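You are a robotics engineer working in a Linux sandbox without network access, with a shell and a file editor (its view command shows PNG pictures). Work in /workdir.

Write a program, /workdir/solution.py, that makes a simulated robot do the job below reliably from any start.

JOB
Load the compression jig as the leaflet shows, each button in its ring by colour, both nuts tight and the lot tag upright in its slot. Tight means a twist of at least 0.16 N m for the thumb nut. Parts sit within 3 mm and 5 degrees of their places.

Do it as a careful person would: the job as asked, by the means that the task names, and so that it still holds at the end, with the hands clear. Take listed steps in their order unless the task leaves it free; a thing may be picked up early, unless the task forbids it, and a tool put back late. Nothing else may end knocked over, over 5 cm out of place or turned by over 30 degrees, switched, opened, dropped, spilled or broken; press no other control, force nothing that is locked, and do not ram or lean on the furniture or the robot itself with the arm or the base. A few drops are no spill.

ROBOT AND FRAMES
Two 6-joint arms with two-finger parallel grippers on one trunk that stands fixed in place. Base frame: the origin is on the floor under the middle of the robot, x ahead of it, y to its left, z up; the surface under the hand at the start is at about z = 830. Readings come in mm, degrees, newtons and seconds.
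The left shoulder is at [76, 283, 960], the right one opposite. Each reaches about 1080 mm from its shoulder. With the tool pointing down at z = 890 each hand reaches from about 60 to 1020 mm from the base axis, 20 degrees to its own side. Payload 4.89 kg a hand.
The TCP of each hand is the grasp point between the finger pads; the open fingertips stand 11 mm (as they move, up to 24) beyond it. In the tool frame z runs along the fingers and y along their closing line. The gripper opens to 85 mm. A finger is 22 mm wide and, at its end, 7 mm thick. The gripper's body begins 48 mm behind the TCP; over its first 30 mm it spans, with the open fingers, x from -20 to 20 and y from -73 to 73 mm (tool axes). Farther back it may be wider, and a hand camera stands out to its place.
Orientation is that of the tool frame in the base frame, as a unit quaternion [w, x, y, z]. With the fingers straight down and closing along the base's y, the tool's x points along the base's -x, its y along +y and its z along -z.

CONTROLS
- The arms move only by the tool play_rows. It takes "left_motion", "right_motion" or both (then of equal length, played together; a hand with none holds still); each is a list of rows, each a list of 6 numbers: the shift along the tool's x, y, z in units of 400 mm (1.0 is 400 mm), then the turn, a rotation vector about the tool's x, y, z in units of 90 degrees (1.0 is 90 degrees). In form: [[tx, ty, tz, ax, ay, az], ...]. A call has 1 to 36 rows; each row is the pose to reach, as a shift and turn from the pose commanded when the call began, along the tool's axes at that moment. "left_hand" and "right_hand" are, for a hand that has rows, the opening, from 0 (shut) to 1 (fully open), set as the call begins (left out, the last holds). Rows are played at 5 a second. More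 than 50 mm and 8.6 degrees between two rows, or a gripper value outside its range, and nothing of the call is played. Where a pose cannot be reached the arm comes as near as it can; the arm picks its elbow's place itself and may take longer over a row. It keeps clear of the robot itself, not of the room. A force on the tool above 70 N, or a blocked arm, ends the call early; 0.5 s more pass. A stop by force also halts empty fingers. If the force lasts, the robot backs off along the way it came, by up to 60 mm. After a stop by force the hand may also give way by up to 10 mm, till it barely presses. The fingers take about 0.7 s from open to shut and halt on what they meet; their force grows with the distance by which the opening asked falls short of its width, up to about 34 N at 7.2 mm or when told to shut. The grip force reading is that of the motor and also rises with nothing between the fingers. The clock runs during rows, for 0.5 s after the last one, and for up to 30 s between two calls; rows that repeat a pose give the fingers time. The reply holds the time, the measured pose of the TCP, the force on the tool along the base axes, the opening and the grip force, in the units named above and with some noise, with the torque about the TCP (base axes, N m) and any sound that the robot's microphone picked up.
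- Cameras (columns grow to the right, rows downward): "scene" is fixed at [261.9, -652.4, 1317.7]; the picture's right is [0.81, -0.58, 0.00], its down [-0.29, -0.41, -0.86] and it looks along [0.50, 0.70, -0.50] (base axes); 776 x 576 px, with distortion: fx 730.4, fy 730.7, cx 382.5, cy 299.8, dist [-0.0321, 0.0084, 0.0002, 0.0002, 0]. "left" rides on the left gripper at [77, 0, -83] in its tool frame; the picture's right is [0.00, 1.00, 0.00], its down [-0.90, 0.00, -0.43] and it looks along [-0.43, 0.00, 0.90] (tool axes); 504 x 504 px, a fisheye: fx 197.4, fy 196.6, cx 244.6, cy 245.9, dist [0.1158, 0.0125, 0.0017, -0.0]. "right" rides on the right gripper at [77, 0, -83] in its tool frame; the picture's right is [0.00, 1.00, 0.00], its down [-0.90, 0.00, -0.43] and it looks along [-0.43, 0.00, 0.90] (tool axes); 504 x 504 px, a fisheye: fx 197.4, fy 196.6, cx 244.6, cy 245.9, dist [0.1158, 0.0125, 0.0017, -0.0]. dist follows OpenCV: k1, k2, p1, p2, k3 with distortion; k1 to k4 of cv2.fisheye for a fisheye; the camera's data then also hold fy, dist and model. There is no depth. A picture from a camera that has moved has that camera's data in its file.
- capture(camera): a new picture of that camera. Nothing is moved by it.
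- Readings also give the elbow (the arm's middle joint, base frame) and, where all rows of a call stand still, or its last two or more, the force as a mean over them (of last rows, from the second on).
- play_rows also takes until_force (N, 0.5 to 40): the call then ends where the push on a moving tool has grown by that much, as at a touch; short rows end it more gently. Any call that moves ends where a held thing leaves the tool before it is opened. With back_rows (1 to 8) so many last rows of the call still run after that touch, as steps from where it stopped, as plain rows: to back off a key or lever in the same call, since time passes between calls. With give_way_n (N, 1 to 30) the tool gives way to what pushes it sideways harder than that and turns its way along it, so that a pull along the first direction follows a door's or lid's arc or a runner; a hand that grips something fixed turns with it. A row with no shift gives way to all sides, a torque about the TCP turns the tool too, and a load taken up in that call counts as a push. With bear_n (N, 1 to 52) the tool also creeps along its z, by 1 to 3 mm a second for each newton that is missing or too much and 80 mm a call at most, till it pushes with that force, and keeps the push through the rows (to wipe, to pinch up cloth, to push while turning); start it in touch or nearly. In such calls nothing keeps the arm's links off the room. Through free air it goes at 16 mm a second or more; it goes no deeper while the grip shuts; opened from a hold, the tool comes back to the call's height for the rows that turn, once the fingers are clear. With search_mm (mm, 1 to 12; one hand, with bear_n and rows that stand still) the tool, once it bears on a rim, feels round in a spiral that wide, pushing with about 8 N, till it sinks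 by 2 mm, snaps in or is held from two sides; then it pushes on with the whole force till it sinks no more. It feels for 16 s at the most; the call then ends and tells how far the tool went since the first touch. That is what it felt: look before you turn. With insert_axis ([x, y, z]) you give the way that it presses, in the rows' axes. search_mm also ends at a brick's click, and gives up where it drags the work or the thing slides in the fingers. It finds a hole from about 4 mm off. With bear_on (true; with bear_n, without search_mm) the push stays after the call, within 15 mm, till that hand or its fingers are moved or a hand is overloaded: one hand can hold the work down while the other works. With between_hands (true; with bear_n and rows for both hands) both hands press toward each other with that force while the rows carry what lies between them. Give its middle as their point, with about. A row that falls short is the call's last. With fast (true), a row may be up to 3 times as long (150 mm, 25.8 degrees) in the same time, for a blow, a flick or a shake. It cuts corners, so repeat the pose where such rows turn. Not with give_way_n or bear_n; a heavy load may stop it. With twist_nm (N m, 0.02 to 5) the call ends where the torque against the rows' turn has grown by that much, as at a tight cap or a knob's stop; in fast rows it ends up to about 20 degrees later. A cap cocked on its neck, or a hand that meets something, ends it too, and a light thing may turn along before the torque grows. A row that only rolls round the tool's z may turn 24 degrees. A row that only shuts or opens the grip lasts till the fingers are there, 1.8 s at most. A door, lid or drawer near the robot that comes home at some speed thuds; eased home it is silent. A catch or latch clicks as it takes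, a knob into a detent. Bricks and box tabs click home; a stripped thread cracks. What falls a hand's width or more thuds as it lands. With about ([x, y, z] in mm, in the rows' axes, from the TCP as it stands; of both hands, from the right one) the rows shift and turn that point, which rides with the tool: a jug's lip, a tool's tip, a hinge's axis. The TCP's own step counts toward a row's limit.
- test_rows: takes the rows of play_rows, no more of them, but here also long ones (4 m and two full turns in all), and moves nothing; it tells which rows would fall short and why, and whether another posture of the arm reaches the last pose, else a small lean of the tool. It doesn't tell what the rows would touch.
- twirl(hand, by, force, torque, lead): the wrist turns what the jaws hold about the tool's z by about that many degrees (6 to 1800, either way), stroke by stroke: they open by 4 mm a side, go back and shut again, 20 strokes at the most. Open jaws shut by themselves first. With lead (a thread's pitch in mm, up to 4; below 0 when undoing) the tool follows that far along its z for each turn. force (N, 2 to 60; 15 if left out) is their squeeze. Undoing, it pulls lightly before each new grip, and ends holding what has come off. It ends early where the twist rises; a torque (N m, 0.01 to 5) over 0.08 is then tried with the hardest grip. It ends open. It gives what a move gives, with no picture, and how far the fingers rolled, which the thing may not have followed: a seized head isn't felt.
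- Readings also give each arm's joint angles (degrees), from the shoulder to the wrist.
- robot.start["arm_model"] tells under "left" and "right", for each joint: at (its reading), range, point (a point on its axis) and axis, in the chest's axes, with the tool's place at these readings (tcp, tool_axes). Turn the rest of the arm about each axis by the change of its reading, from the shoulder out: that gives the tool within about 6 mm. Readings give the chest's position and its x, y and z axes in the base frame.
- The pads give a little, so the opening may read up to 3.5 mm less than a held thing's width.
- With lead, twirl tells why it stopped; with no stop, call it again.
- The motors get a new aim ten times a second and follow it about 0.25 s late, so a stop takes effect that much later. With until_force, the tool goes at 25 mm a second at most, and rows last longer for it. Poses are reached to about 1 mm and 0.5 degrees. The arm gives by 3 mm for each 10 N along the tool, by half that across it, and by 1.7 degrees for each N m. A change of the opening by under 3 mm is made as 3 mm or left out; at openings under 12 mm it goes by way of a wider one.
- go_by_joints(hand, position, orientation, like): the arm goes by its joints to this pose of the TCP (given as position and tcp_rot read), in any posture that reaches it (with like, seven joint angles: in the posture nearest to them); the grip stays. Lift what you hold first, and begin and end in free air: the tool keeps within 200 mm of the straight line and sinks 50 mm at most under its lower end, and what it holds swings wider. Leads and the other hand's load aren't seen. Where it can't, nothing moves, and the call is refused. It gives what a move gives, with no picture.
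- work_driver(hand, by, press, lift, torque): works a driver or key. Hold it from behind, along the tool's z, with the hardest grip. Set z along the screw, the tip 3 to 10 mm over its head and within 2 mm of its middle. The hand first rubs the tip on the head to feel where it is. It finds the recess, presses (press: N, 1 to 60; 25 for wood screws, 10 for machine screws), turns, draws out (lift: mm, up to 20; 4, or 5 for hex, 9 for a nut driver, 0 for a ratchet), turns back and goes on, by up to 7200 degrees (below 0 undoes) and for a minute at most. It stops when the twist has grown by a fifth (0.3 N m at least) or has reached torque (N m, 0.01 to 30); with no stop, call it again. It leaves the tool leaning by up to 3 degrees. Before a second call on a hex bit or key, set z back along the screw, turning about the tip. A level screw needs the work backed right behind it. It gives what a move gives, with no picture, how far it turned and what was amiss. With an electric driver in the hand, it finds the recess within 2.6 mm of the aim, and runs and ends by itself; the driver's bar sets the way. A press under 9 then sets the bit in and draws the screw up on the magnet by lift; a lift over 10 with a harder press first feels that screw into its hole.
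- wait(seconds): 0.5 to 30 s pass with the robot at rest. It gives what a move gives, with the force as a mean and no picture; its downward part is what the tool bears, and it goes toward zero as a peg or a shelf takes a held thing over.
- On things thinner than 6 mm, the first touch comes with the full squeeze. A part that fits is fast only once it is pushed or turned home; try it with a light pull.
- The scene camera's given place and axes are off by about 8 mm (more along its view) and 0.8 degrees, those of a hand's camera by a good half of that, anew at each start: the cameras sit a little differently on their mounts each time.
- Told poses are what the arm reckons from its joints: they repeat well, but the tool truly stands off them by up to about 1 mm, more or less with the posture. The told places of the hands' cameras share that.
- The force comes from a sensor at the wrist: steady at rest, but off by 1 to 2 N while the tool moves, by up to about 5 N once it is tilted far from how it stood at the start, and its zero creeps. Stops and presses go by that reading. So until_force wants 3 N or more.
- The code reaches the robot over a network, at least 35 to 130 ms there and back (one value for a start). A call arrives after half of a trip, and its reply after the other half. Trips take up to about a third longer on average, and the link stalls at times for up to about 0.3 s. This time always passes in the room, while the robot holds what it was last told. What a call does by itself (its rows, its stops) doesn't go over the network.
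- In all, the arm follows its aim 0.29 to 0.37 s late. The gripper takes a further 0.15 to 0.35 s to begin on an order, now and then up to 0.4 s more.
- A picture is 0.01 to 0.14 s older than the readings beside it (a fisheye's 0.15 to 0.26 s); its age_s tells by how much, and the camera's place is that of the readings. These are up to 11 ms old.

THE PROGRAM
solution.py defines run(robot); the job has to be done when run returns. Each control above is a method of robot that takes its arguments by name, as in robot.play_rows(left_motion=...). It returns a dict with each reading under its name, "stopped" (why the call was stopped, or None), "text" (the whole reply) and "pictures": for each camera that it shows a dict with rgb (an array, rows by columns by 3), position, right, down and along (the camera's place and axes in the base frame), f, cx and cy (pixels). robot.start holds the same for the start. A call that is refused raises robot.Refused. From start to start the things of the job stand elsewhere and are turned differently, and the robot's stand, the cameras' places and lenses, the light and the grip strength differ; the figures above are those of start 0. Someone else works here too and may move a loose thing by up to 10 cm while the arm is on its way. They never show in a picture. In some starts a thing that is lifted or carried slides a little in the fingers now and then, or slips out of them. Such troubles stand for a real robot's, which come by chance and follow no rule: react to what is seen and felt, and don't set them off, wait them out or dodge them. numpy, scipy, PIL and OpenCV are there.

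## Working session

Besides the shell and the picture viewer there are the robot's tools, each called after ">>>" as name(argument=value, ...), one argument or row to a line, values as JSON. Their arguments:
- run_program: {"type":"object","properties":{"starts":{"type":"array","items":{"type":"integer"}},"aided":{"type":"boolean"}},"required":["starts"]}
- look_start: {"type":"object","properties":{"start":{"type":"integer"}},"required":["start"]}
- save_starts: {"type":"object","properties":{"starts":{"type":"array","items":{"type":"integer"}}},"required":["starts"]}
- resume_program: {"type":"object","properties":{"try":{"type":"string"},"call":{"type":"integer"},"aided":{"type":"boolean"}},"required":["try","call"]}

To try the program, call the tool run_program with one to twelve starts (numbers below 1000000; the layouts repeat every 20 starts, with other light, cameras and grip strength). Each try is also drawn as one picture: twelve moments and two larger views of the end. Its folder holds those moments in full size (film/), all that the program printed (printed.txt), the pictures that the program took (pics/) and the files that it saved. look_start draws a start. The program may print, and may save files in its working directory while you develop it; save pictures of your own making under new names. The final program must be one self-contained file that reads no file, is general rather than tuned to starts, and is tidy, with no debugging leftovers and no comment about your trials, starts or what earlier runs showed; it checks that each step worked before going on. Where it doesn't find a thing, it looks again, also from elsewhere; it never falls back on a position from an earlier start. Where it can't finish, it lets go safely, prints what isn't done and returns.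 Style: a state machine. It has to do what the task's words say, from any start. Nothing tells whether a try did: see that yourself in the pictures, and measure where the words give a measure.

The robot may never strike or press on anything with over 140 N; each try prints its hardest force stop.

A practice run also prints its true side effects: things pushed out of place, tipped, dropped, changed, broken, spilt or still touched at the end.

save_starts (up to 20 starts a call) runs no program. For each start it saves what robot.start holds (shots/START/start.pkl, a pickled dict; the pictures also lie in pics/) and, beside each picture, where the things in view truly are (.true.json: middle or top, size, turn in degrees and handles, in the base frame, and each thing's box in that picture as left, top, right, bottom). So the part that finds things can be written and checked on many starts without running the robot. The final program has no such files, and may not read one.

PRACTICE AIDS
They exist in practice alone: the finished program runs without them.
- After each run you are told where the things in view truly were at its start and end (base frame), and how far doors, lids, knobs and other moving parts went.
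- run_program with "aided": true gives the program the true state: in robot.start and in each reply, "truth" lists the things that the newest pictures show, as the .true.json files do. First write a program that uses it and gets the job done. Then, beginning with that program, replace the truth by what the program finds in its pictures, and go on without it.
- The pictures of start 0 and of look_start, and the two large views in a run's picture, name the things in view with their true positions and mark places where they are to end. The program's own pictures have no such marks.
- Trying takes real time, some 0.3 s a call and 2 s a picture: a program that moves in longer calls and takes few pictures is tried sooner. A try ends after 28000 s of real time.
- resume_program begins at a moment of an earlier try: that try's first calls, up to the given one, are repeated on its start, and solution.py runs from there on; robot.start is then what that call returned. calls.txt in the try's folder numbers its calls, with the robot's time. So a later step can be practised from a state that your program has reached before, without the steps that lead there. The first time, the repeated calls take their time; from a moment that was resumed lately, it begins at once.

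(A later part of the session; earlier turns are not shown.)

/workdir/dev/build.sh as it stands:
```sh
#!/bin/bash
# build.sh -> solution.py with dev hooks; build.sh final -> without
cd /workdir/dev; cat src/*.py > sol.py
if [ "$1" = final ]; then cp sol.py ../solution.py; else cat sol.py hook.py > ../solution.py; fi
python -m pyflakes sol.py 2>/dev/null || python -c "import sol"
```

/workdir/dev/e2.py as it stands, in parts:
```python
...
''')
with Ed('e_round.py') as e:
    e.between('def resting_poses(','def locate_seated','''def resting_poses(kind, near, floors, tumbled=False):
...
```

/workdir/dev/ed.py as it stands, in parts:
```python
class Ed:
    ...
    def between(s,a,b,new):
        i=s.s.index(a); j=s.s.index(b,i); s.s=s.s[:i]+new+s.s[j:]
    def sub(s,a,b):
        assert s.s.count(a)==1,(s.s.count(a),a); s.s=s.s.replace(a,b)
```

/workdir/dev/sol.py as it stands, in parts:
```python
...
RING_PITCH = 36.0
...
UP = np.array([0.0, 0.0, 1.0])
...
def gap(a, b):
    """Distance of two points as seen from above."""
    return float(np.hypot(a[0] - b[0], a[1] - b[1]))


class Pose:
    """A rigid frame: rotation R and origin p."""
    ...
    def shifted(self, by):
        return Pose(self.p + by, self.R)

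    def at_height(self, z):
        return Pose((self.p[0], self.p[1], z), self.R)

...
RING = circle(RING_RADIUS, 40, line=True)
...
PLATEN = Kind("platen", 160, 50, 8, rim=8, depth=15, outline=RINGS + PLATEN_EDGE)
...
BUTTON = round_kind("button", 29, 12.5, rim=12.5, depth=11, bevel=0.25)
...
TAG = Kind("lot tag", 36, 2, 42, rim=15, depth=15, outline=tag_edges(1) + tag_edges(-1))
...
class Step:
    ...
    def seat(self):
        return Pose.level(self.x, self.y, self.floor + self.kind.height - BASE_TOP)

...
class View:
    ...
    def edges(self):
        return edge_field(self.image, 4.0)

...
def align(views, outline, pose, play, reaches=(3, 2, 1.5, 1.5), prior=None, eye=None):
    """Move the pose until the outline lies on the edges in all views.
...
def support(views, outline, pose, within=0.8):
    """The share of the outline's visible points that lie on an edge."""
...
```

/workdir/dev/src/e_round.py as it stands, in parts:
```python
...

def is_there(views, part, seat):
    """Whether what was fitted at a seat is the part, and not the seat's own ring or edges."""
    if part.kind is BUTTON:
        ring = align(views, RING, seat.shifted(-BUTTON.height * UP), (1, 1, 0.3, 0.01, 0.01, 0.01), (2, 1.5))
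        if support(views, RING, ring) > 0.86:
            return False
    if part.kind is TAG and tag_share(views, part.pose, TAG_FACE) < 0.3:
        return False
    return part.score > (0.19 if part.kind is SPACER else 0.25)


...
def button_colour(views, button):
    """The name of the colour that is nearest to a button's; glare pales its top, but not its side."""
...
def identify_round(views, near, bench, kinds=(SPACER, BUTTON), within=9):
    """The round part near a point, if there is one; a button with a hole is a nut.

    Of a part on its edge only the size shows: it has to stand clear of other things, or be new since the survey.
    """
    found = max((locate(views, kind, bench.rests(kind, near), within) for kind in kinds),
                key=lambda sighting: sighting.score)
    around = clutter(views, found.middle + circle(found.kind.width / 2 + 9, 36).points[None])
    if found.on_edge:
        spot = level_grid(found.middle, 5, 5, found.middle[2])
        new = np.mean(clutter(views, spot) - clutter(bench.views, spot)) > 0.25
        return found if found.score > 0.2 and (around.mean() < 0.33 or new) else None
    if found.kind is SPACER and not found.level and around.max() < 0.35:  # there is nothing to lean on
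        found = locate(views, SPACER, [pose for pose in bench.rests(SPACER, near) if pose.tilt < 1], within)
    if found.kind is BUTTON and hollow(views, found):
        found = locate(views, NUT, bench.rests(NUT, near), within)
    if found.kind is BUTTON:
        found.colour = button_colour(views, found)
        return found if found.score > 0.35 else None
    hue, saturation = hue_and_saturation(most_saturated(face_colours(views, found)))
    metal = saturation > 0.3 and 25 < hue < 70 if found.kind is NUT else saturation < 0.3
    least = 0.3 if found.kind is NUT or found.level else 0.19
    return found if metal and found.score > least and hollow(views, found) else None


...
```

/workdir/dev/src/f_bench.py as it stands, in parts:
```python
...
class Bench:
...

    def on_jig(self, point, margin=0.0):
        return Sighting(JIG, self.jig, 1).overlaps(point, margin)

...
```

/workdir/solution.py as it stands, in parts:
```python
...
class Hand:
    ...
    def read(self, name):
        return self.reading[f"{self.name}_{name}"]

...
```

```bash
cd /workdir; cat dev/src/a_geometry.py dev/src/b_models.py
```

```text
"""Load the compression jig as its leaflet shows.

The program is a state machine (see Job). It surveys the bench with the hand
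cameras, calibrates them on the engraved rings, and then takes each step of the
leaflet through FIND, PICK, CARRY, FIT and CHECK. Lengths are in mm and angles
in degrees, in the robot's base frame unless said otherwise.
"""
import functools
import itertools
from collections import Counter
from dataclasses import dataclass, field
from enum import Enum, auto

import cv2
import numpy as np
from scipy.spatial.transform import Rotation

# Heights of the surfaces.
BENCH = 830.0
TRAY = BENCH + 8.0
BASE_TOP = BENCH + 18.0
SLOT_TOP = BENCH + 30.0
POST_TOP = BENCH + 71.0

# The jig, in its own frame: x along the rings, the slot at the (-x, -y) corner.
RING_PITCH = 36.0
RING_RADIUS = 15.85
POST_X = 66.0
SLOT_XY = (-62.0, -46.0)
THREAD_PITCH = 1.25
NUT_TRAVEL = 8.5  # from where a nut rests on its post down to the platen
NUT_TORQUE = 0.28  # N m; tight is 0.16 or more

# Colours as red, green and blue at any brightness; the buttons' as they look in a slight glare.
BENCH_COLOUR = (1.07, 1.0, 1.015)
BUTTON_COLOURS = {"pink": (1.36, 1.0, 1.06), "white": (1.02, 1.0, 0.97), "blue": (0.75, 1.0, 1.23),
                  "red": (2.35, 1.0, 0.89), "yellow": (1.17, 1.0, 0.52), "green": (0.66, 1.0, 0.76)}

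FINGER_WIDTH = 22.0
YAW_LIMIT = 115.0
STEEP = 75.0  # a round part that tilts more than this stands on its edge

UP = np.array([0.0, 0.0, 1.0])


# ---------------------------------------------------------------- geometry

def unit(v):
    return v / (np.linalg.norm(v, axis=-1, keepdims=True) + 1e-12)


def turn(vector):
    """Rotation matrix of a rotation vector in degrees."""
    return Rotation.from_rotvec(np.asarray(vector, float), degrees=True).as_matrix()


def wrap(angle, period=360.0):
    return (angle + period / 2) % period - period / 2


def heading(angle):
    return np.array([np.cos(np.radians(angle)), np.sin(np.radians(angle)), 0.0])


def gap(a, b):
    """Distance of two points as seen from above."""
    return float(np.hypot(a[0] - b[0], a[1] - b[1]))


class Pose:
    """A rigid frame: rotation R and origin p."""

    def __init__(self, p=(0, 0, 0), R=np.eye(3)):
        self.p = np.array(p, float)
        self.R = np.array(R, float)

    @staticmethod
    def level(x, y, z, yaw=0.0):
        return Pose((x, y, z), turn(UP * yaw))

    @staticmethod
    def downward(x, y, z, yaw=0.0):
        """The tool pointing down; at yaw 0 its camera is on the robot's side."""
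        return Pose((x, y, z), turn(UP * yaw) @ np.diag([-1.0, 1.0, -1.0]))

    def __matmul__(self, other):
        return Pose(self.R @ other.p + self.p, self.R @ other.R)

    def inverse(self):
        return Pose(-self.R.T @ self.p, self.R.T)

    def apply(self, points):
        return np.asarray(points, float) @ self.R.T + self.p

    def local(self, points):
        return (np.asarray(points, float) - self.p) @ self.R

    def shifted(self, by):
        return Pose(self.p + by, self.R)

    def at_height(self, z):
        return Pose((self.p[0], self.p[1], z), self.R)

    def nudged(self, twist):
        """Shifted by twist[:3] and turned about its own origin by twist[3:]."""
        return Pose(self.p + twist[:3], turn(twist[3:]) @ self.R)

    def twist_to(self, other):
        rotation = Rotation.from_matrix(other.R @ self.R.T)
        return np.r_[other.p - self.p, rotation.as_rotvec(degrees=True)]

    @property
    def yaw(self):
        return float(np.degrees(np.arctan2(-self.R[0, 1], self.R[1, 1])))

    @property
    def tilt(self):
        """The angle of the z axis from the vertical, up or down."""
        return float(np.degrees(np.arccos(min(1.0, abs(self.R[2, 2])))))


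HALF_TURN = Pose.level(0, 0, 0, 180)


# ------------------------------------------------------------- part models

class Outline:
    """Points on a part's edges, in a frame at the middle of its top.

    facing holds two directions for each point: it shows to a camera on either
    side, or to any if both are zero. Line points lie on a thin dark line, all
    others on a step of colour.
    """

    def __init__(self, points, tangents, line=False, weight=1.0, facing=0.0):
        self.points = np.asarray(points, float)
        self.tangents = np.broadcast_to(tangents, self.points.shape)
        self.facing = np.broadcast_to(facing, (len(self.points), 2, 3))
        self.line = np.broadcast_to(line, len(self.points))
        self.weight = np.broadcast_to(weight, len(self.points))

    def __add__(self, other):
        names = ("points", "tangents", "line", "weight", "facing")
        return Outline(*(np.concatenate([getattr(self, n), getattr(other, n)]) for n in names))


def circle(radius, count, x=0.0, z=0.0, side=False, end=0, **style):
    """A circle that shows from its side, from its upper (1) or lower (-1) end, or always."""
    angles = (np.arange(count) + 0.5) * 2 * np.pi / count
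    outward = np.c_[np.cos(angles), np.sin(angles), np.zeros(count)]
    facing = np.stack(np.broadcast_arrays(outward * side, UP * end), 1)
    return Outline(radius * outward + (x, 0, z), np.cross(UP, outward), facing=facing, **style)


def polyline(corners, spacing, **style):
    points, tangents = [], []
    corners = np.asarray(corners, float)
    for a, b in zip(corners[:-1], corners[1:]):
        count = max(1, round(np.linalg.norm(b - a) / spacing))
        points.append(a + (np.arange(count)[:, None] + 0.5) / count * (b - a))
        tangents.append(np.tile(unit(b - a), (count, 1)))
    return Outline(np.concatenate(points), np.concatenate(tangents), **style)


def rectangle(half_x, half_y, spacing, middle=(0, 0, 0), **style):
    signs = np.array([(-1, -1, 0), (1, -1, 0), (1, 1, 0), (-1, 1, 0), (-1, -1, 0)])
    return polyline(signs * (half_x, half_y, 0) + middle, spacing, **style)


@dataclass(frozen=True)
class Kind:
    """A kind of part. The fingers close on its width, down to a depth under its top.

    The rim is how far down from the top it has that width. A round part has a
    second outline for when it stands on its edge, with its y level.
    """
    name: str
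    length: float
    width: float
    height: float
    rim: float
    depth: float = 0.0
    bore: float = 0.0
    outline: Outline = field(default=None, compare=False)
    on_edge: Outline = field(default=None, compare=False)

    @property
    def round(self):
        return self.length == self.width

    def outline_in(self, pose):
        return self.on_edge if self.round and pose.tilt > STEEP else self.outline


def wheel(radius, top, bottom):
    """The two rims of a cylinder that lies on its side, and its flanks as seen from above."""
    flanks = [polyline([(0, y, top), (0, y, bottom)], 1.5) for y in (-radius, radius)]
    return (circle(radius, 40, z=top, side=True, end=1) + circle(radius, 40, z=bottom, side=True, end=-1)
            + flanks[0] + flanks[1])


def round_kind(name, diameter, height, rim, depth, bevel, bore=0.0, hub=0.0):
    outline = (circle(diameter / 2 - bevel, 40, side=True, end=1)
               + circle(diameter / 2 - 0.3, 40, z=0.3 - rim, side=True, end=-1, weight=0.4))
    if bore:
        outline += circle(bore / 2, 24, end=1) + circle(bore / 2, 24, z=-height, end=-1)
    if hub:
        outline += circle(hub / 2, 24, z=-height, end=-1, weight=0.4)
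    return Kind(name, diameter, diameter, height, rim, depth, bore, outline,
                wheel(diameter / 2 - 0.2, -0.2, 0.2 - rim))


def tag_edges(side):
    """The tag's contour as seen from one side of it."""
    top = polyline([(-17, -1.2 * side, 0), (17, -1.2 * side, 0)], 1.5, facing=(0, 5 * side, 0.5))
    ends = [polyline([(x, 0, -2), (x, 0, -26)], 2, facing=(0, side, 0)) for x in (-18.4, 18.4)]
    return top + ends[0] + ends[1]


RING = circle(RING_RADIUS, 40, line=True)
RINGS = circle(RING_RADIUS, 40, x=-RING_PITCH, line=True) + RING + circle(RING_RADIUS, 40, x=RING_PITCH, line=True)
BASE_EDGE = rectangle(89.2, 54.3, 5, weight=0.25)
SLOT_EDGE = rectangle(18.8, 3.2, 3, (*SLOT_XY, SLOT_TOP - BASE_TOP), weight=0.25)
PLATEN_EDGE = (rectangle(79.5, 24.6, 5, weight=0.25)
               + circle(5.0, 16, x=-POST_X, weight=0.5) + circle(5.0, 16, x=POST_X, weight=0.5))

JIG = Kind("jig", 180, 110, 18, rim=18, outline=RINGS + BASE_EDGE)
LOADED_JIG = Kind("jig", 180, 110, 18, rim=18, outline=BASE_EDGE + SLOT_EDGE)
PLATEN = Kind("platen", 160, 50, 8, rim=8, depth=15, outline=RINGS + PLATEN_EDGE)
SPACER = round_kind("spacer", 20, 9.4, rim=9.4, depth=8, bevel=0.3, bore=9.3)
BUTTON = round_kind("button", 29, 12.5, rim=12.5, depth=11, bevel=0.25)
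NUT = round_kind("thumb nut", 30, 16, rim=10.5, depth=11.5, bevel=0.8, bore=8.1, hub=14)
TAG = Kind("lot tag", 36, 2, 42, rim=15, depth=15, outline=tag_edges(1) + tag_edges(-1))
FALLEN_TAG = Kind("lot tag", 42, 36, 2, rim=2, depth=2, outline=rectangle(21, 18, 2))  # x toward its top
TAG_FACE = [(x, 0, z) for x in range(-15, 16, 3) for z in (-1, -3, -6)]  # plain colour, above the lettering


def cocked(angle, slid=0.0):
    """The tag's turn in its own plane, about the bottom corner that this leaves lowest."""
    corner = Pose((np.copysign(TAG.length / 2, angle), 0, -TAG.height - slid))
    return corner @ Pose(R=turn((0, angle, 0))) @ corner.inverse()


@dataclass(eq=False)
class Step:
    """A step of the leaflet: a part, and its seat's place and floor on the jig."""
    kind: Kind
    x: float
    y: float
    floor: float
    colour: str = None

    @property
    def seat(self):
        return Pose.level(self.x, self.y, self.floor + self.kind.height - BASE_TOP)

    def __str__(self):
        name = f"{self.colour} {self.kind.name}" if self.colour else self.kind.name
        return f"{name} at {self.x:+.0f} mm, {self.floor - BASE_TOP:.0f} mm over the base"


def leaflet():
    """The steps in their order; the colours run from the slot's end."""
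    steps, floor = [], BASE_TOP
    for colours in (("pink", "white", "blue"), ("red", "yellow", "green")):
        steps += [Step(SPACER, x, 0, floor) for x in (-POST_X, POST_X)]
        steps += [Step(BUTTON, RING_PITCH * (i - 1), 0, floor, colour) for i, colour in enumerate(colours)]
        steps.append(Step(PLATEN, 0, 0, floor + BUTTON.height))
        floor += BUTTON.height + PLATEN.height
    steps += [Step(NUT, x, 0, floor) for x in (-POST_X, POST_X)]
    return steps + [Step(TAG, *SLOT_XY, BASE_TOP)]
```

```bash
cd /workdir; cat dev/src/c_vision.py dev/src/d_find.py; cat dev/rl.py
```

```text
# ---------------------------------------------------------------- pictures

def finger_reach(opening):
    """How far the fingertips stand beyond the TCP at this opening."""
    return float(np.interp(opening, (0, 8, 20, 27, 36, 45, 60, 85),
                           (23.6, 24.0, 23.9, 23.5, 22.7, 21.4, 18.4, 10.5)))


def told_camera(picture):
    axes = np.array([picture["right"], picture["down"], picture["along"]], float).T
    return Pose(picture["position"], Rotation.from_matrix(axes).as_matrix())


def sample(image, pixels, mode=cv2.INTER_LINEAR):
    """The image's values at pixels, an array of shape (rows, columns, 2)."""
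    return cv2.remap(image, np.asarray(pixels, np.float32), None, mode, borderMode=cv2.BORDER_REPLICATE)


def edge_field(image, softness):
    """Edge directions as doubled angles, of length near 1 on any clear edge; in a glare a faint one will do."""
    smooth = cv2.GaussianBlur(image, (0, 0), 0.7)
    softness = softness * np.clip((255 - smooth.min(2, keepdims=True)) / 25, 0.2, 1)
    gx = cv2.Sobel(smooth, cv2.CV_32F, 1, 0) / 8
    gy = cv2.Sobel(smooth, cv2.CV_32F, 0, 1) / 8
    doubled = np.dstack([(gx * gx - gy * gy).mean(2), 2 * (gx * gy).mean(2)])
    size = np.linalg.norm(doubled, axis=2, keepdims=True) + 1e-6
    return doubled / size * np.sqrt(size) / (np.sqrt(size) + softness)


class Eye:
    """A hand camera: where it is told to sit on the tool, and where it does."""

    def __init__(self, tool, picture):
        self.told_mount = tool.inverse() @ told_camera(picture)
        self.mount = self.told_mount
        self.calibrated = False


class View:
    """One picture of a hand camera."""

    def __init__(self, eye, picture, position, opening):
        self.eye = eye
        self.opening = opening
        self.tool = Pose(position, told_camera(picture).R @ eye.told_mount.R.T)
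        self.image = np.asarray(picture["rgb"], np.float32)
        self.focal = np.array([picture["f"], picture["fy"]], float)
        self.centre = np.array([picture["cx"], picture["cy"]], float)
        self.lens = np.r_[np.asarray(picture["dist"], float)[::-1], 1.0]
        self.covers = []

    def balance(self):
        """The gains that undo the camera's colour cast, as judged by the bench, which fills most of the picture."""
        pixels = self.image[(self.image.min(2) > 20) & (self.image.max(2) < 250)]
        cast = np.median(pixels / pixels[:, 1:2], axis=0) / BENCH_COLOUR
        return cast.max() / cast

    def edges(self):
        return edge_field(self.image, 4.0)

    def roughness(self):
        """Near 1 along edges, near 0 on plain surfaces and on their soft highlights."""
        band = abs(cv2.GaussianBlur(self.image, (0, 0), 1.2) - cv2.GaussianBlur(self.image, (0, 0), 2.5)).max(2)
        return cv2.dilate(band ** 2 / (band ** 2 + 5.0 ** 2), np.ones((3, 3), np.uint8))

    def darkest(self):
        """The darkest level within a few pixels; near 255 where a glare has burnt the picture out."""
        return cv2.erode(self.image.mean(2), np.ones((5, 5), np.uint8))

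    @property
    def camera(self):
        return self.tool @ self.eye.mount

    def project(self, points):
        q = self.camera.local(points)
        radius = np.hypot(q[..., 0], q[..., 1]) + 1e-9
        angle = np.arctan2(radius, q[..., 2])
        scale = angle * np.polyval(self.lens, angle ** 2) / radius
        return q[..., :2] * scale[..., None] * self.focal + self.centre

    def cover(self, pose, kind):
        """Note a part whose top hides what lies under it."""
        self.covers.append((pose, kind.length / 2 + 3, kind.width / 2 + 3))

    def shows(self, points):
        """Which points are in the picture, clear of the gripper and the covers."""
        points = np.asarray(points, float)
        seen = unit(self.camera.local(points))[..., 2] > np.cos(np.radians(63))
        eye = self.eye.mount.p
        ray = self.tool.local(points) - eye
        run = np.maximum(-ray[..., 0], 1e-6)
        front = eye + ray * np.minimum((eye[0] - 13) / run, 1)[..., None]
        back = eye + ray * np.minimum((eye[0] + 12) / run, 1)[..., None]
        free = (front[..., 0] > 13.01) | (front[..., 2] > finger_reach(self.opening) + 2)
        between = (np.maximum(abs(front[..., 1]), abs(back[..., 1])) < self.opening / 2 - 0.5)
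        seen &= free | (between & (front[..., 2] > -22))
        for pose, half_x, half_y in self.covers:
            eye, q = pose.local(self.camera.p), pose.local(points)
            hit = eye + (q - eye) * (eye[2] / (eye[2] - q[..., 2]))[..., None]
            seen &= (q[..., 2] > -1) | (abs(hit[..., 0]) > half_x) | (abs(hit[..., 1]) > half_y)
        return seen

    def colours(self, points):
        """The colours at a list or a grid of points."""
        pixels = self.project(points)
        colours = sample(self.image, pixels.reshape(-1, *pixels.shape[-2:])).reshape(np.shape(points))
        return np.minimum(colours * self.balance, 255)

    def plan(self, grid):
        """The picture as seen from straight above, on a grid of level points."""
        return sample(self.image, self.project(grid), cv2.INTER_CUBIC)

    def draw(self, outline, pose):
        """The outline's visible points: their indices, pixels and normals. A glare hides thin lines."""
        points = pose.apply(outline.points)
        pixels = self.project(points)
        facing = ((outline.facing @ pose.R.T) * unit(self.camera.p - points)[:, None]).sum(2).max(1)
        burnt = outline.line & (sample(self.darkest, pixels[None])[0] > 245)
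        index = np.flatnonzero(self.shows(points) & (facing >= 0.2 * outline.facing.any((1, 2))) & ~burnt)
        along = unit(self.project(points[index] + 0.1 * outline.tangents[index] @ pose.R.T) - pixels[index])
        return index, pixels[index], np.c_[along[:, 1], -along[:, 0]]

    def match(self, outline, pose, shifts):
        """How well the outline lies on edges, for each of these shifts of its pose.

        All directions of edge count alike, so that a straight line is no match for a thin oval.
        """
        index, pixels, normals = self.draw(outline, pose)
        if len(index) < 12:
            return np.zeros(len(shifts))
        moved = np.float32(self.project(pose.p + shifts) - self.project(pose.p))
        places = np.tile(moved, len(index)) + np.float32(pixels).ravel()
        edges = sample(self.edges, places.reshape(len(shifts), -1, 2))
        doubled = np.c_[normals[:, 0] ** 2 - normals[:, 1] ** 2, 2 * normals[:, 0] * normals[:, 1]]
        weight = outline.weight[index]
        weight = weight / (abs(normals @ normals.T) ** 8 @ weight + 0.05 * weight.sum())
        return edges.reshape(len(shifts), -1) @ (doubled * weight[:, None]).ravel() / weight.sum()

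    def trace(self, outline, pose, reach):
        """Find the edge within reach pixels of each visible point of the outline."""
        index, pixels, normals = self.draw(outline, pose)
        if not len(index):
            return Marks(self, index, pixels, normals, np.zeros(0))
        offsets = np.arange(-reach - 1.75, reach + 1.76, 0.25)
        across = pixels[:, None] + offsets[None, :, None] * normals[:, None]
        aside = 0.7 * np.c_[-normals[:, 1], normals[:, 0]][:, None]
        profile = sum(sample(self.image, across + k * aside, cv2.INTER_CUBIC) for k in (-1, 0, 1)) / 3
        grey = profile.mean(2)
        before, after = grey[:, :-12], grey[:, 12:]
        dip = (before + after) / 2 - grey[:, 6:-6] - 0.3 * abs(before - after)
        step = np.sqrt(((profile[:, 9:-3] - profile[:, 3:-9]) ** 2).mean(2))
        response = np.where(outline.line[index, None], dip, step)
        offsets = offsets[6:-6]
        peak = (response[:, 1:-1] >= response[:, :-2]) & (response[:, 1:-1] >= response[:, 2:])
        nearness = 1 / (1 + (offsets[1:-1] / reach) ** 2)
        best = (response[:, 1:-1] * peak * nearness).argmax(1)
        rows = np.arange(len(index))
        a, b, c = (response[rows, best + k] for k in range(3))
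        offset = offsets[best + 1] + 0.25 * np.clip((a - c) / (2 * (a - 2 * b + c) - 1e-9), -1, 1)
        strength = np.where(peak[rows, best] & (b > 4), b / (abs(b) + 10), 0.0)
        return Marks(self, index, pixels + offset[:, None] * normals, normals, strength)


@dataclass
class Marks:
    """Where one view shows the edges of an outline."""
    view: View
    index: np.ndarray
    pixels: np.ndarray
    normals: np.ndarray
    strength: np.ndarray

    def misses(self, points):
        return ((self.view.project(points) - self.pixels) * self.normals).sum(1)


LOOSE = 50.0
LEVEL_PLAY = np.array([LOOSE, LOOSE, 0.01, 0.01, 0.01, LOOSE])
EDGE_NOISE = 0.4


def align(views, outline, pose, play, reaches=(3, 2, 1.5, 1.5), prior=None, eye=None):
    """Move the pose until the outline lies on the edges in all views.

    play is how far each of its six freedoms may stray from the prior pose.
    With an eye, that camera's mount is adjusted along with it.
    """
    prior = prior or pose
    for reach in reaches:
        traced = [view.trace(outline, pose, reach) for view in views]
        for _ in range(3):
            stiffness = np.r_[1 / np.asarray(play, float) ** 2, np.full(6, 1e12)]
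            strayed = np.r_[prior.twist_to(pose), np.zeros(6)]
            if eye:
                stiffness[6:] = 1 / np.array([8, 8, 8, 0.8, 0.8, 0.8]) ** 2
                strayed[6:] = eye.told_mount.twist_to(eye.mount)
            matrix, pull = np.diag(stiffness), -stiffness * strayed
            for marks in traced:
                points = pose.apply(outline.points[marks.index])
                miss = marks.misses(points)
                slope = np.stack([marks.misses(points + 0.01 * e) - miss for e in np.eye(3)], 1) / 0.01
                spin = np.radians(np.cross(points - pose.p, slope))
                swing = np.radians(np.cross(points - marks.view.camera.p, slope))
                axes = marks.view.tool.R
                jacobian = np.hstack([slope, spin, -slope @ axes, -swing @ axes])
                weight = marks.strength * outline.weight[marks.index] / EDGE_NOISE ** 2
                weight = weight / (1 + (miss / (0.3 * reach)) ** 2)
                matrix += jacobian.T @ (jacobian * weight[:, None])
                pull -= jacobian.T @ (miss * weight)
            change = np.linalg.solve(matrix, pull)
            pose = pose.nudged(change[:6])
            if eye:
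                eye.mount = eye.mount.nudged(change[6:])
    return pose


def support(views, outline, pose, within=0.8):
    """The share of the outline's visible points that lie on an edge."""
    found = visible = 0.0
    for view in views:
        marks = view.trace(outline, pose, 2)
        close = abs(marks.misses(pose.apply(outline.points[marks.index]))) < within
        found += outline.weight[marks.index] @ (close & (marks.strength > 0))
        visible += outline.weight[marks.index].sum()
    return found / max(visible, 0.15 * outline.weight.sum() * len(views), 1e-9)


def level_grid(middle, half_x, half_y, z, spacing=1.0):
    """Points on a level plane; x grows along the columns, y along the rows."""
    x, y = np.meshgrid(middle[0] + np.arange(-half_x, half_x + 0.01, spacing),
                       middle[1] + np.arange(-half_y, half_y + 0.01, spacing))
    return np.dstack([x, y, np.full_like(x, z)])


def peaks(response, least, apart):
    """Rows and columns of the local maxima, the highest first."""
    top = cv2.dilate(response, np.ones((2 * apart + 1, 2 * apart + 1), np.uint8))
    places = np.argwhere((response >= top) & (response > least))
    return places[np.argsort(-response[places[:, 0], places[:, 1]])]


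def annulus(radius, blur):
    """A ring-shaped kernel of sum 1, and the angle of each of its cells."""
    y, x = np.mgrid[-20:21, -20:21]
    ring = np.exp(-0.5 * ((np.hypot(x, y) - radius) / blur) ** 2)
    return (ring / ring.sum()).astype(np.float32), np.arctan2(y, x).astype(np.float32)


# ---------------------------------------------------------- finding things

@dataclass(eq=False)
class Sighting:
    """A part as it was seen, and how well its outline fitted. Only a button has a colour."""
    kind: Kind
    pose: Pose
    score: float
    colour: str = None

    @property
    def middle(self):
        """The middle of what the fingers close on."""
        return self.pose.apply((0, 0, -self.kind.rim / 2))

    @property
    def level(self):
        return self.pose.tilt < 10

    @property
    def on_edge(self):
        return self.pose.tilt > STEEP

    @property
    def upturned(self):
        return self.level and self.pose.R[2, 2] < 0

    def overlaps(self, point, margin=0.0):
        x, y, _ = self.pose.local((*point[:2], self.pose.p[2]))
        return abs(x) < self.kind.length / 2 + margin and abs(y) < self.kind.width / 2 + margin


def distinct(sightings, apart):
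    """The best of the sightings at each place."""
    ranked = sorted(sightings, key=lambda sighting: -sighting.score)
    return [a for i, a in enumerate(ranked) if all(gap(a.middle, b.middle) > apart for b in ranked[:i])]


def ring_rows(view):
    """Level poses at the middle of each row of three engraved rings, the clearest first."""
    kernel = annulus(RING_RADIUS, 0.9)[0] - annulus(RING_RADIUS - 4, 1.5)[0]
    rows = []
    for z in BASE_TOP + np.array([3, -8, 14, 25]):
        grid = level_grid(view.camera.p, 260, 300, z)
        grey = view.plan(grid).mean(2)
        dip = cv2.GaussianBlur(grey, (0, 0), 2.5) - cv2.GaussianBlur(grey, (0, 0), 0.8)
        dip = np.tanh(dip / 3) * view.shows(grid)
        response = cv2.filter2D(dip.astype(np.float32), -1, kernel)
        places = tuple(peaks(response, 0.22, 8)[:40].T)
        rings, clarity = grid[places], response[places]
        for m, middle in enumerate(rings):
            around = np.flatnonzero(abs(np.linalg.norm(rings - middle, axis=1) - RING_PITCH) < 3)
            for a, b in itertools.combinations(around, 2):
                if gap((rings[a] + rings[b]) / 2, middle) < 1.6:
                    along = rings[b] - rings[a]
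                    pose = Pose.level(*rings[[a, b, m]].mean(0), np.degrees(np.arctan2(along[1], along[0])))
                    rows.append(Sighting(PLATEN, pose, clarity[[a, b, m]].min()))
    return [row.pose for row in distinct(rows, 25)]


def face_slot(views, pose):
    """The jig's pose, turned half round if that brings the slot onto the dark block."""
    block = level_grid(SLOT_XY, 18, 4, 6, 2).reshape(-1, 3)
    options = (pose, pose @ HALF_TURN)
    shade = [np.median(np.vstack([view.colours(points)[view.shows(points)] for view in views]))
             for points in (option.apply(block) for option in options)]
    return options[int(np.argmin(shade))] if min(shade) < 0.8 * max(shade) else None


def ringed_parts(view):
    """The jig and the platens that a view shows."""
    found = []
    for row in ring_rows(view):
        pose = align([view], RINGS, row, (LOOSE, LOOSE, 10, 0.01, 0.01, LOOSE), (2, 1.5))
        options = []
        for kind, edge in ((JIG, BASE_EDGE), (PLATEN, PLATEN_EDGE)):
            fitted = align([view], kind.outline, pose, (LOOSE, LOOSE, 10, 0.5, 0.5, LOOSE), (2, 1.5))
            options.append((min(support([view], edge, fitted), support([view], RINGS, fitted)), kind, fitted))
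        certainty, kind, pose = max(options, key=lambda option: option[0])
        if certainty > 0.5 and abs(pose.p[2] - BASE_TOP) < 30:
            found.append(Sighting(kind, pose, certainty))
    return found


def best_guesses(views, kind, poses, shifts):
    """Each of the poses, shifted to where it fits best; the best of them first."""
    guesses = []
    for pose in poses:
        scores = sum(view.match(kind.outline_in(pose), pose, shifts) for view in views)
        guesses.append((scores.max(), pose.shifted(shifts[scores.argmax()])))
    return [guess for _, guess in sorted(guesses, key=lambda guess: -guess[0])]


def calibrate(views, kind, pose):
    """Fit a hand camera's mount to its views of a ringed part; gives the part's pose."""
    eye = views[0].eye
    eye.mount = eye.told_mount
    poses = [pose.shifted(by) for by in itertools.product((-16, 0, 16), (-16, 0, 16), range(-12, 13, 6))]
    shifts = level_grid((0, 0), 8, 8, 0).reshape(-1, 3)
    matched = []
    for view in views:
        guess = best_guesses([view], kind, poses, shifts)[0]
        seen = align([view], kind.outline, guess, (LOOSE, LOOSE, 10, 0.01, 0.01, LOOSE), (5, 3, 2, 1.5))
        if support([view], kind.outline, seen) > 0.5:
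            matched.append((view, seen))
    if len(matched) < 3:
        return None

    # Each view alone puts the part elsewhere; a shift of the camera explains that.
    matrix = np.vstack([np.hstack([np.eye(3)[:, :2], -view.tool.R]) for view, _ in matched])
    target = np.concatenate([seen.p - UP * pose.p[2] for _, seen in matched])
    x, y, *shift = np.linalg.lstsq(matrix, target, rcond=None)[0]
    eye.mount = eye.mount.shifted(shift)
    pose = Pose.level(x, y, pose.p[2], np.median([seen.yaw - pose.yaw for _, seen in matched]) + pose.yaw)
    pose = align(views, kind.outline, pose, LEVEL_PLAY, (3, 2, 2, 1.5, 1.5), eye=eye)
    eye.calibrated = support(views, kind.outline, pose, within=0.5) > 0.6
    return pose if eye.calibrated else None


"""offline loader for runs made with hook.py"""
import pickle, glob, os, json, time, sys
from sol import *
np.set_printoptions(precision=2,suppress=True,linewidth=200)
def show(im,name='a.png'): cv2.imwrite('/workdir/dev/'+name,np.clip(im,0,255).astype(np.uint8)[...,::-1])
def rundir(r):
    return r if os.path.isdir(r) else sorted(glob.glob('/workdir/runs/%s*'%r))[-1]
class Run:
    def __init__(s,r):
        s.dir=rundir(r); s.D=pickle.load(open(s.dir+'/log.pkl','rb')); s.log=s.D['log']
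        s.files=sorted([f for f in glob.glob(s.dir+'/pics/*.png') if not os.path.basename(f).startswith('000_')],key=lambda f:int(os.path.basename(f).split('_')[0]))
        s.files=s.files[len(s.files)-len(s.log):]
        s.eyes={}
        for h,(t,m) in s.D['eyes'].items():
            e=Eye.__new__(Eye); e.told_mount=Pose(*t); e.mount=Pose(*m); e.calibrated=True; s.eyes[h]=e
        s.jig=s.D['jig'] and Pose(*s.D['jig'])
        s.start=int(s.dir.split('start')[-1])
    def view(s,i):
        e=s.log[i]; pic=dict(e['pic']); pic['rgb']=cv2.imread(s.files[i])[...,::-1]
        v=View(s.eyes[e['hand']],pic,e['p'],e['opening']); v.n=i; return v
    def truth0(s):
        return json.load(open('/workdir/shots/%d/pics/000_scene.true.json'%(s.start%20)))['things']
def overlay(v,items,centre=None,half=60,scale=4):
    """items: (outline,pose,colour)"""
    c=v.project(np.array(centre)) if centre is not None else np.array([252,252])
    x0,y0=int(c[0]-half),int(c[1]-half)
    M=np.array([[scale,0,-x0*scale+scale/2-.5],[0,scale,-y0*scale+scale/2-.5]],float)
    im=cv2.warpAffine(v.image,M,(int(2*half*scale),int(2*half*scale)),flags=cv2.INTER_CUBIC).clip(0,255).astype(np.uint8).copy()
    for o,p,col in items:
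        _,px,_=v.draw(o,p)
        for q in px: cv2.circle(im,tuple(np.round(M@np.r_[q,1]).astype(int).tolist()),1,col,-1)
    cv2.putText(im,str(getattr(v,'n','')),(3,14),0,0.5,(255,0,255),1)
    return im
def tile(ims,cols=4):
    ims=list(ims); ims+= [np.zeros_like(ims[0])]*(-len(ims)%cols)
    return np.vstack([np.hstack(ims[i:i+cols]) for i in range(0,len(ims),cols)])
def F(s): return 'None' if s is None else '%s %s %s tilt %.0f yaw %.1f s %.2f'%(s.kind.name,s.colour or '',s.middle.round(1),s.pose.tilt,s.pose.yaw,s.score)
```

```bash
cd /workdir/dev; cat u2.py; cat ed.py; ls ../runs | tail -40; (time python x12.py 065_start135 065_start136 065_start137 065_start138) 2>&1 | cut -c1-420
```

```text
# survey precision / recall
from rl import *
KN={'steel spacer':'spacer','test button':'button','thumb nut':'thumb nut','lot tag':'lot tag','platen':'platen'}
def evaluate(name,views,jig,T):
    b=Bench(); b.jig=jig; b.tumbled=bool(os.environ.get("TUM")); t0=time.process_time()
    b.stock=[Sighting(PLATEN,Pose.level(*t['centre'][:2],854,t['yaw']),1) for t in T if t['name']=='platen']
    found=loose_parts(views,b)
    used=set(); out=[]; sc=[]
    for t in T:
        if t['name'] in('platen','compression jig'): continue
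        m=[f for f in found if gap(f.middle,t['centre'])<8]
        if not m: out.append('MISS %s %s t%d'%(t['name'],t['centre'],t['tilt'])); continue
        used.add(m[0]); sc.append((round(m[0].score,2),m[0].kind.name[:3],t['tilt']))
        if m[0].kind.name!=KN[t['name']] or abs(m[0].pose.tilt-t['tilt'])>12: out.append('WRONG %s t%d as %s'%(t['name'],t['tilt'],F(m[0])))
    out+=['FP '+F(f) for f in found if f not in used]
    print(name,'cpu %.0f'%(time.process_time()-t0),'low',[(float(a),b,c) for a,b,c in sorted(sc)[:3]],''.join(sorted(f.colour[0] for f in found if f.colour and f in used))); 
    for o in out: print("    ",o)
    sys.stdout.flush()
def truth(r):
    T={}
    for e in r.log:
        if e['state']=='survey':
            for t in e['truth'] or []: T[(t['name'],tuple(t['centre']))]=t
    return list(T.values()) or r.truth0()
def one(d):
    r=Run(d); V=[r.view(i) for i,e in enumerate(r.log) if e['state']=='survey']
    evaluate(d[-11:],[v for v in V if v.tool.p[2]>1030],r.jig,truth(r))
if __name__=='__main__':
    from multiprocessing import Pool
    cv2.setNumThreads(1)
    ds=[d for a in sys.argv[1:] for d in sorted(glob.glob('/workdir/runs/%s*'%a))]
    with Pool(2) as P: P.map(one,ds,1)
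class Ed:
    def __init__(s,p): s.p='/workdir/dev/src/'+p; s.s=open(s.p).read()
    def __enter__(s): return s
    def __exit__(s,t,*a):
        if t is None: open(s.p,'w').write(s.s)
    def between(s,a,b,new):
        i=s.s.index(a); j=s.s.index(b,i); s.s=s.s[:i]+new+s.s[j:]
    def sub(s,a,b):
        assert s.s.count(a)==1,(s.s.count(a),a); s.s=s.s.replace(a,b)
055_start87
055_start90
056_start91
056_start92
056_start93
056_start94
056_start95
056_start96
056_start97
056_start98
057_start100
057_start101
057_start102
057_start103
057_start104
057_start105
057_start106
057_start107
057_start108
057_start109
058_start120
058_start121
058_start122
058_start123
058_start126
058_start127
059_start110
059_start111
059_start112
059_start113
059_start114
059_start115
061_start112
062_start112
063_start114
064_start114
065_start135
065_start136
065_start137
065_start138
135 v51 step 5 13s truth [('platen', 679, -56, 852, 0)]
      ['button white [678.1 -91.5 854.1] tilt 0 yaw -8.0 s 0.42', 'button white [681.2 -54.8 846.3] tilt 17 yaw 0.7 s 0.42', 'button white [675.6 -20.6 854.2] tilt 0 yaw -9.0 s 0.41']
136 v30 step 0 7s truth []
      ['button white [680.5 100.3 853.2] tilt 21 yaw -2.6 s 0.43', 'button white [680.8  65.2 853.1] tilt 23 yaw -1.3 s 0.41', 'button white [680.4 135.2 852.5] tilt 16 yaw -0.1 s 0.40']
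136 v92 step 7 11s truth [('spacer', 667, 59, 873, 180)]
      ['button white [680.4 100.2 873. ] tilt 14 yaw 1.0 s 0.40', 'spacer  [668.1  57.5 875.4] tilt 28 yaw -2.8 s 0.37', 'button white [680.5 135.4 874.3] tilt 23 yaw 1.7 s 0.36', 'spacer  [681.8 172.2 860. ] tilt 38 yaw 11.4 s 0.19']
136 v116 step 10 10s truth [('button', 691, 100, 887, 0)]
      ['button yellow [691.2  99.7 887.3] tilt 0 yaw 1.7 s 0.69', 'button white [680.1  65.3 873.1] tilt 24 yaw -1.8 s 0.43']
136 v121 step 10 6s truth [('button', 691, 100, 887, 0)]
      ['button green [691.1 100.8 887.1] tilt 0 yaw 1.2 s 0.63', 'spacer  [676.7  27.  857.1] tilt 33 yaw 4.1 s 0.23']
136 v129 step 10 6s truth [('button', 691, 100, 887, 0)]
      []
137 v33 step 1 9s truth [('spacer', 643, 91, 853, 0)]
      ['spacer  [645.1  92.5 852.9] tilt 31 yaw 3.1 s 0.63']
137 v63 step 4 10s truth [('button', 648, 99, 854, 0)]
      ['button blue [648.2  99.5 854.4] tilt 0 yaw 0.7 s 0.59']
137 v86 step 6 13s truth [('spacer', 723, 117, 853, 0)]
      ['spacer  [723.1 117.4 852.5] tilt 0 yaw -1.3 s 0.63']
137 v98 step 7 8s truth [('spacer', 723, 117, 853, 0)]
      ['spacer  [723.  117.6 852.6] tilt 0 yaw 1.9 s 0.39', 'spacer  [756.   58.8 859.4] tilt 14 yaw 0.8 s 0.26']
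137 v106 step 7 9s truth [('spacer', 723, 117, 853, 0)]
      []
137 v161 step 12 10s truth [('mb nut', 742, 12, 856, 0)]
      ['thumb nut  [741.9  11.7 858.8] tilt 0 yaw -0.9 s 0.77']
137 v191 step 14 10s truth [('ot tag', 733, 42, 910, 0)]
      ['lot tag  [734.1  41.6 923.4] tilt 0 yaw -11.4 s 0.57']
137 v196 step 14 6s truth [('ot tag', 733, 42, 910, 0)]
      ['lot tag  [733.8  41.2 923.5] tilt 0 yaw -11.3 s 0.71']
138 v30 step 0 9s truth [('spacer', 714, 17, 853, 0)]
      ['button white [654.2  27.6 852.2] tilt 22 yaw 0.0 s 0.40']
138 v45 step 2 9s truth [('button', 684, 12, 854, 0), ('spacer', 714, 17, 853, 0)]
      ['spacer  [713.7  17.5 852.4] tilt 0 yaw -4.5 s 0.62', 'button pink [683.2  12.3 854.2] tilt 0 yaw 0.2 s 0.38', 'button white [654.   28.1 853.9] tilt 0 yaw 1.7 s 0.38']
138 v131 step 13 9s truth [('mb nut', 630, 39, 897, 0)]
      ['thumb nut  [629.9  38.1 899.8] tilt 0 yaw -0.0 s 0.56']

real	1m28.573s
user	2m35.998s
sys	0m0.843s
```

```bash
cd /workdir/dev; cat > e10.py <<'EOF'
from ed import Ed
with Ed('e_round.py') as e:
    e.between('def is_there(','    if part.kind is TAG and tag_share','''def is_bare(views, ring):
    """Whether an engraved ring shows all round, so that no button is on it."""
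    return support(views, RING, align(views, RING, ring, (1, 1, 0.3, 0.01, 0.01, 0.01), (2, 1.5))) > 0.86


def is_there(views, part, seat):
    """Whether what was fitted at a seat is the part, and not the seat's own ring or edges."""
    if part.kind is BUTTON and is_bare(views, seat.shifted(-BUTTON.height * UP)):
        return False
''')
    e.sub('''        found.colour = button_colour(views, found)
        return found if found.score > 0.35 else None
''','''        found.colour = button_colour(views, found)
        ring = any(gap(ring.p, found.middle) < 7 and is_bare(views, ring) for ring in bench.rings())
        return found if found.score > 0.35 and not ring else None
''')
with Ed('f_bench.py') as e:
    e.sub('''    def on_jig(self, point''','''    def rings(self):
        """The engraved rings on the jig's deck and on the loose platens."""
        tops = [self.jig.at_height(self.deck)] + [part.pose for part in self.stock if part.kind is PLATEN]
        return [top @ Pose((x, 0, 0)) for top in tops for x in (-RING_PITCH, 0, RING_PITCH)]

    def on_jig(self, point''')
EOF
python e10.py; sed -i 's/        ring = any(gap(ring.p, found.middle) < 7 and is_bare(views, ring) for ring in bench.rings())/        mere_ring = any(gap(ring.p, found.middle) < 7 and is_bare(views, ring) for ring in bench.rings())/; s/found.score > 0.35 and not ring else/found.score > 0.35 and not mere_ring else/' src/e_round.py; ./build.sh; (time python x12.py 065_start135 065_start136 065_start137 065_start138) 2>&1 | cut -c1-420
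```

```text
135 v51 step 5 12s truth [('platen', 679, -56, 852, 0)]
      ['button white [678.1 -91.5 854.1] tilt 0 yaw -8.0 s 0.42', 'button white [681.2 -54.8 846.3] tilt 17 yaw 0.7 s 0.42', 'button white [675.6 -20.6 854.2] tilt 0 yaw -9.0 s 0.41']
136 v30 step 0 7s truth []
      []
136 v92 step 7 11s truth [('spacer', 667, 59, 873, 180)]
      ['spacer  [668.1  57.5 875.4] tilt 28 yaw -2.8 s 0.37', 'spacer  [681.8 172.2 860. ] tilt 38 yaw 11.4 s 0.19']
136 v116 step 10 10s truth [('button', 691, 100, 887, 0)]
      ['button yellow [691.2  99.7 887.3] tilt 0 yaw 1.7 s 0.69']
136 v121 step 10 6s truth [('button', 691, 100, 887, 0)]
      ['button green [691.1 100.8 887.1] tilt 0 yaw 1.2 s 0.63', 'spacer  [676.7  27.  857.1] tilt 33 yaw 4.1 s 0.23']
136 v129 step 10 6s truth [('button', 691, 100, 887, 0)]
      []
137 v33 step 1 9s truth [('spacer', 643, 91, 853, 0)]
      ['spacer  [645.1  92.5 852.9] tilt 31 yaw 3.1 s 0.63']
137 v63 step 4 10s truth [('button', 648, 99, 854, 0)]
      ['button blue [648.2  99.5 854.4] tilt 0 yaw 0.7 s 0.59']
137 v86 step 6 14s truth [('spacer', 723, 117, 853, 0)]
      ['spacer  [723.1 117.4 852.5] tilt 0 yaw -1.3 s 0.63']
137 v98 step 7 9s truth [('spacer', 723, 117, 853, 0)]
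      ['spacer  [723.  117.6 852.6] tilt 0 yaw 1.9 s 0.39', 'spacer  [756.   58.8 859.4] tilt 14 yaw 0.8 s 0.26']
137 v106 step 7 10s truth [('spacer', 723, 117, 853, 0)]
      []
137 v161 step 12 11s truth [('mb nut', 742, 12, 856, 0)]
      ['thumb nut  [741.9  11.7 858.8] tilt 0 yaw -0.9 s 0.77']
137 v191 step 14 10s truth [('ot tag', 733, 42, 910, 0)]
      ['lot tag  [734.1  41.6 923.4] tilt 0 yaw -11.4 s 0.57']
137 v196 step 14 6s truth [('ot tag', 733, 42, 910, 0)]
      ['lot tag  [733.8  41.2 923.5] tilt 0 yaw -11.3 s 0.71']
138 v30 step 0 10s truth [('spacer', 714, 17, 853, 0)]
      []
138 v45 step 2 9s truth [('spacer', 714, 17, 853, 0), ('button', 684, 12, 854, 0)]
      ['spacer  [713.7  17.5 852.4] tilt 0 yaw -4.5 s 0.62', 'button pink [683.2  12.3 854.2] tilt 0 yaw 0.2 s 0.38']
138 v131 step 13 10s truth [('mb nut', 630, 39, 897, 0)]
      ['thumb nut  [629.9  38.1 899.8] tilt 0 yaw -0.0 s 0.56']

real	1m32.301s
user	2m40.505s
sys	0m0.861s
```

```bash
cd /workdir/dev; (time python u2.py 056_start 065_start) 2>&1 | cut -c1-200
```

```text
056_start92 cpu 14 low [(0.47, 'spa', 36), (0.51, 'spa', 31), (0.52, 'but', 0)] bgprwy
056_start91 cpu 17 low [(0.51, 'lot', 0), (0.6, 'spa', 0), (0.63, 'but', 0)] bgprwy
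     FP spacer  [ 883.  -284.5  838.1] tilt 23 yaw 0.4 s 0.22
     FP spacer  [ 648.  -124.7  845.9] tilt 50 yaw -7.6 s 0.22
056_start93 cpu 17 low [(0.53, 'but', 0), (0.56, 'lot', 0), (0.59, 'spa', 0)] bgprwy
056_start94 cpu 24 low [(0.57, 'spa', 0), (0.71, 'but', 0), (0.74, 'lot', 0)] bgprwy
     FP spacer  [ 849.5 -168.4  843.6] tilt 33 yaw 3.4 s 0.23
056_start95 cpu 16 low [(0.41, 'thu', 46), (0.53, 'lot', 0), (0.53, 'thu', 0)] bgprwy
     FP spacer  [583.7  -1.5 853.7] tilt 28 yaw -2.9 s 0.20
056_start96 cpu 14 low [(0.39, 'spa', 40), (0.57, 'lot', 0), (0.62, 'but', 0)] bgprwy
056_start97 cpu 15 low [(0.33, 'thu', 44), (0.51, 'lot', 0), (0.56, 'but', 0)] bgprwy
056_start98 cpu 14 low [(0.56, 'lot', 0), (0.63, 'but', 0), (0.67, 'thu', 0)] bgprwy
65_start135 cpu 16 low [(0.4, 'lot', 0), (0.46, 'thu', 46), (0.62, 'spa', 0)] bgprwy
     FP spacer  [ 728.5 -223.3  846.6] tilt 55 yaw 7.6 s 0.26
     FP spacer  [585.3  -1.9 854.7] tilt 26 yaw 5.0 s 0.21
65_start136 cpu 12 low [(0.36, 'spa', 40), (0.51, 'lot', 0), (0.57, 'thu', 0)] bgprwy
65_start137 cpu 15 low [(0.39, 'thu', 44), (0.5, 'but', 0), (0.54, 'lot', 0)] bgprwy
     FP spacer  [742.  107.3 857.2] tilt 52 yaw -1.8 s 0.21
65_start138 cpu 16 low [(0.59, 'lot', 0), (0.61, 'spa', 0), (0.67, 'spa', 0)] bgprwy
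     FP spacer  [ 901.7 -327.2  836.8] tilt 26 yaw -1.6 s 0.28

real	1m39.202s
user	3m11.351s
sys	0m1.653s
```

```bash
cd /workdir/dev; ./build.sh final; rm -rf src_066; cp -r src src_066; awk 'length>118{print FILENAME": "FNR": "length}' ../solution.py; python - <<'EOF'
import ast,re,collections
s=open('/workdir/solution.py').read()
t=ast.parse(s)
names=set()
for n in ast.walk(t):
    if isinstance(n,(ast.FunctionDef,ast.ClassDef)): names.add(n.name)
    elif isinstance(n,ast.Name) and isinstance(n.ctx,ast.Store): names.add(n.id)
    elif isinstance(n,ast.Attribute) and isinstance(n.ctx,ast.Store): names.add(n.attr)
    elif isinstance(n,ast.alias): names.add((n.asname or n.name).split('.')[0])
    elif isinstance(n,ast.arg): names.add(n.arg)
w=collections.Counter(re.findall(r'\w+',s))
print([n for n in names if w[n]<2])
EOF
wc -l ../solution.py; grep -n "open(\|pickle\|truth" ../solution.py
```

```text
['regrip', '__matmul__', 'hand_over', 'carry', 'check', 'search', 'tighten', 'unscrew', '__str__', '__add__', 'finish', 'recover', 'pick']
1769 ../solution.py
```

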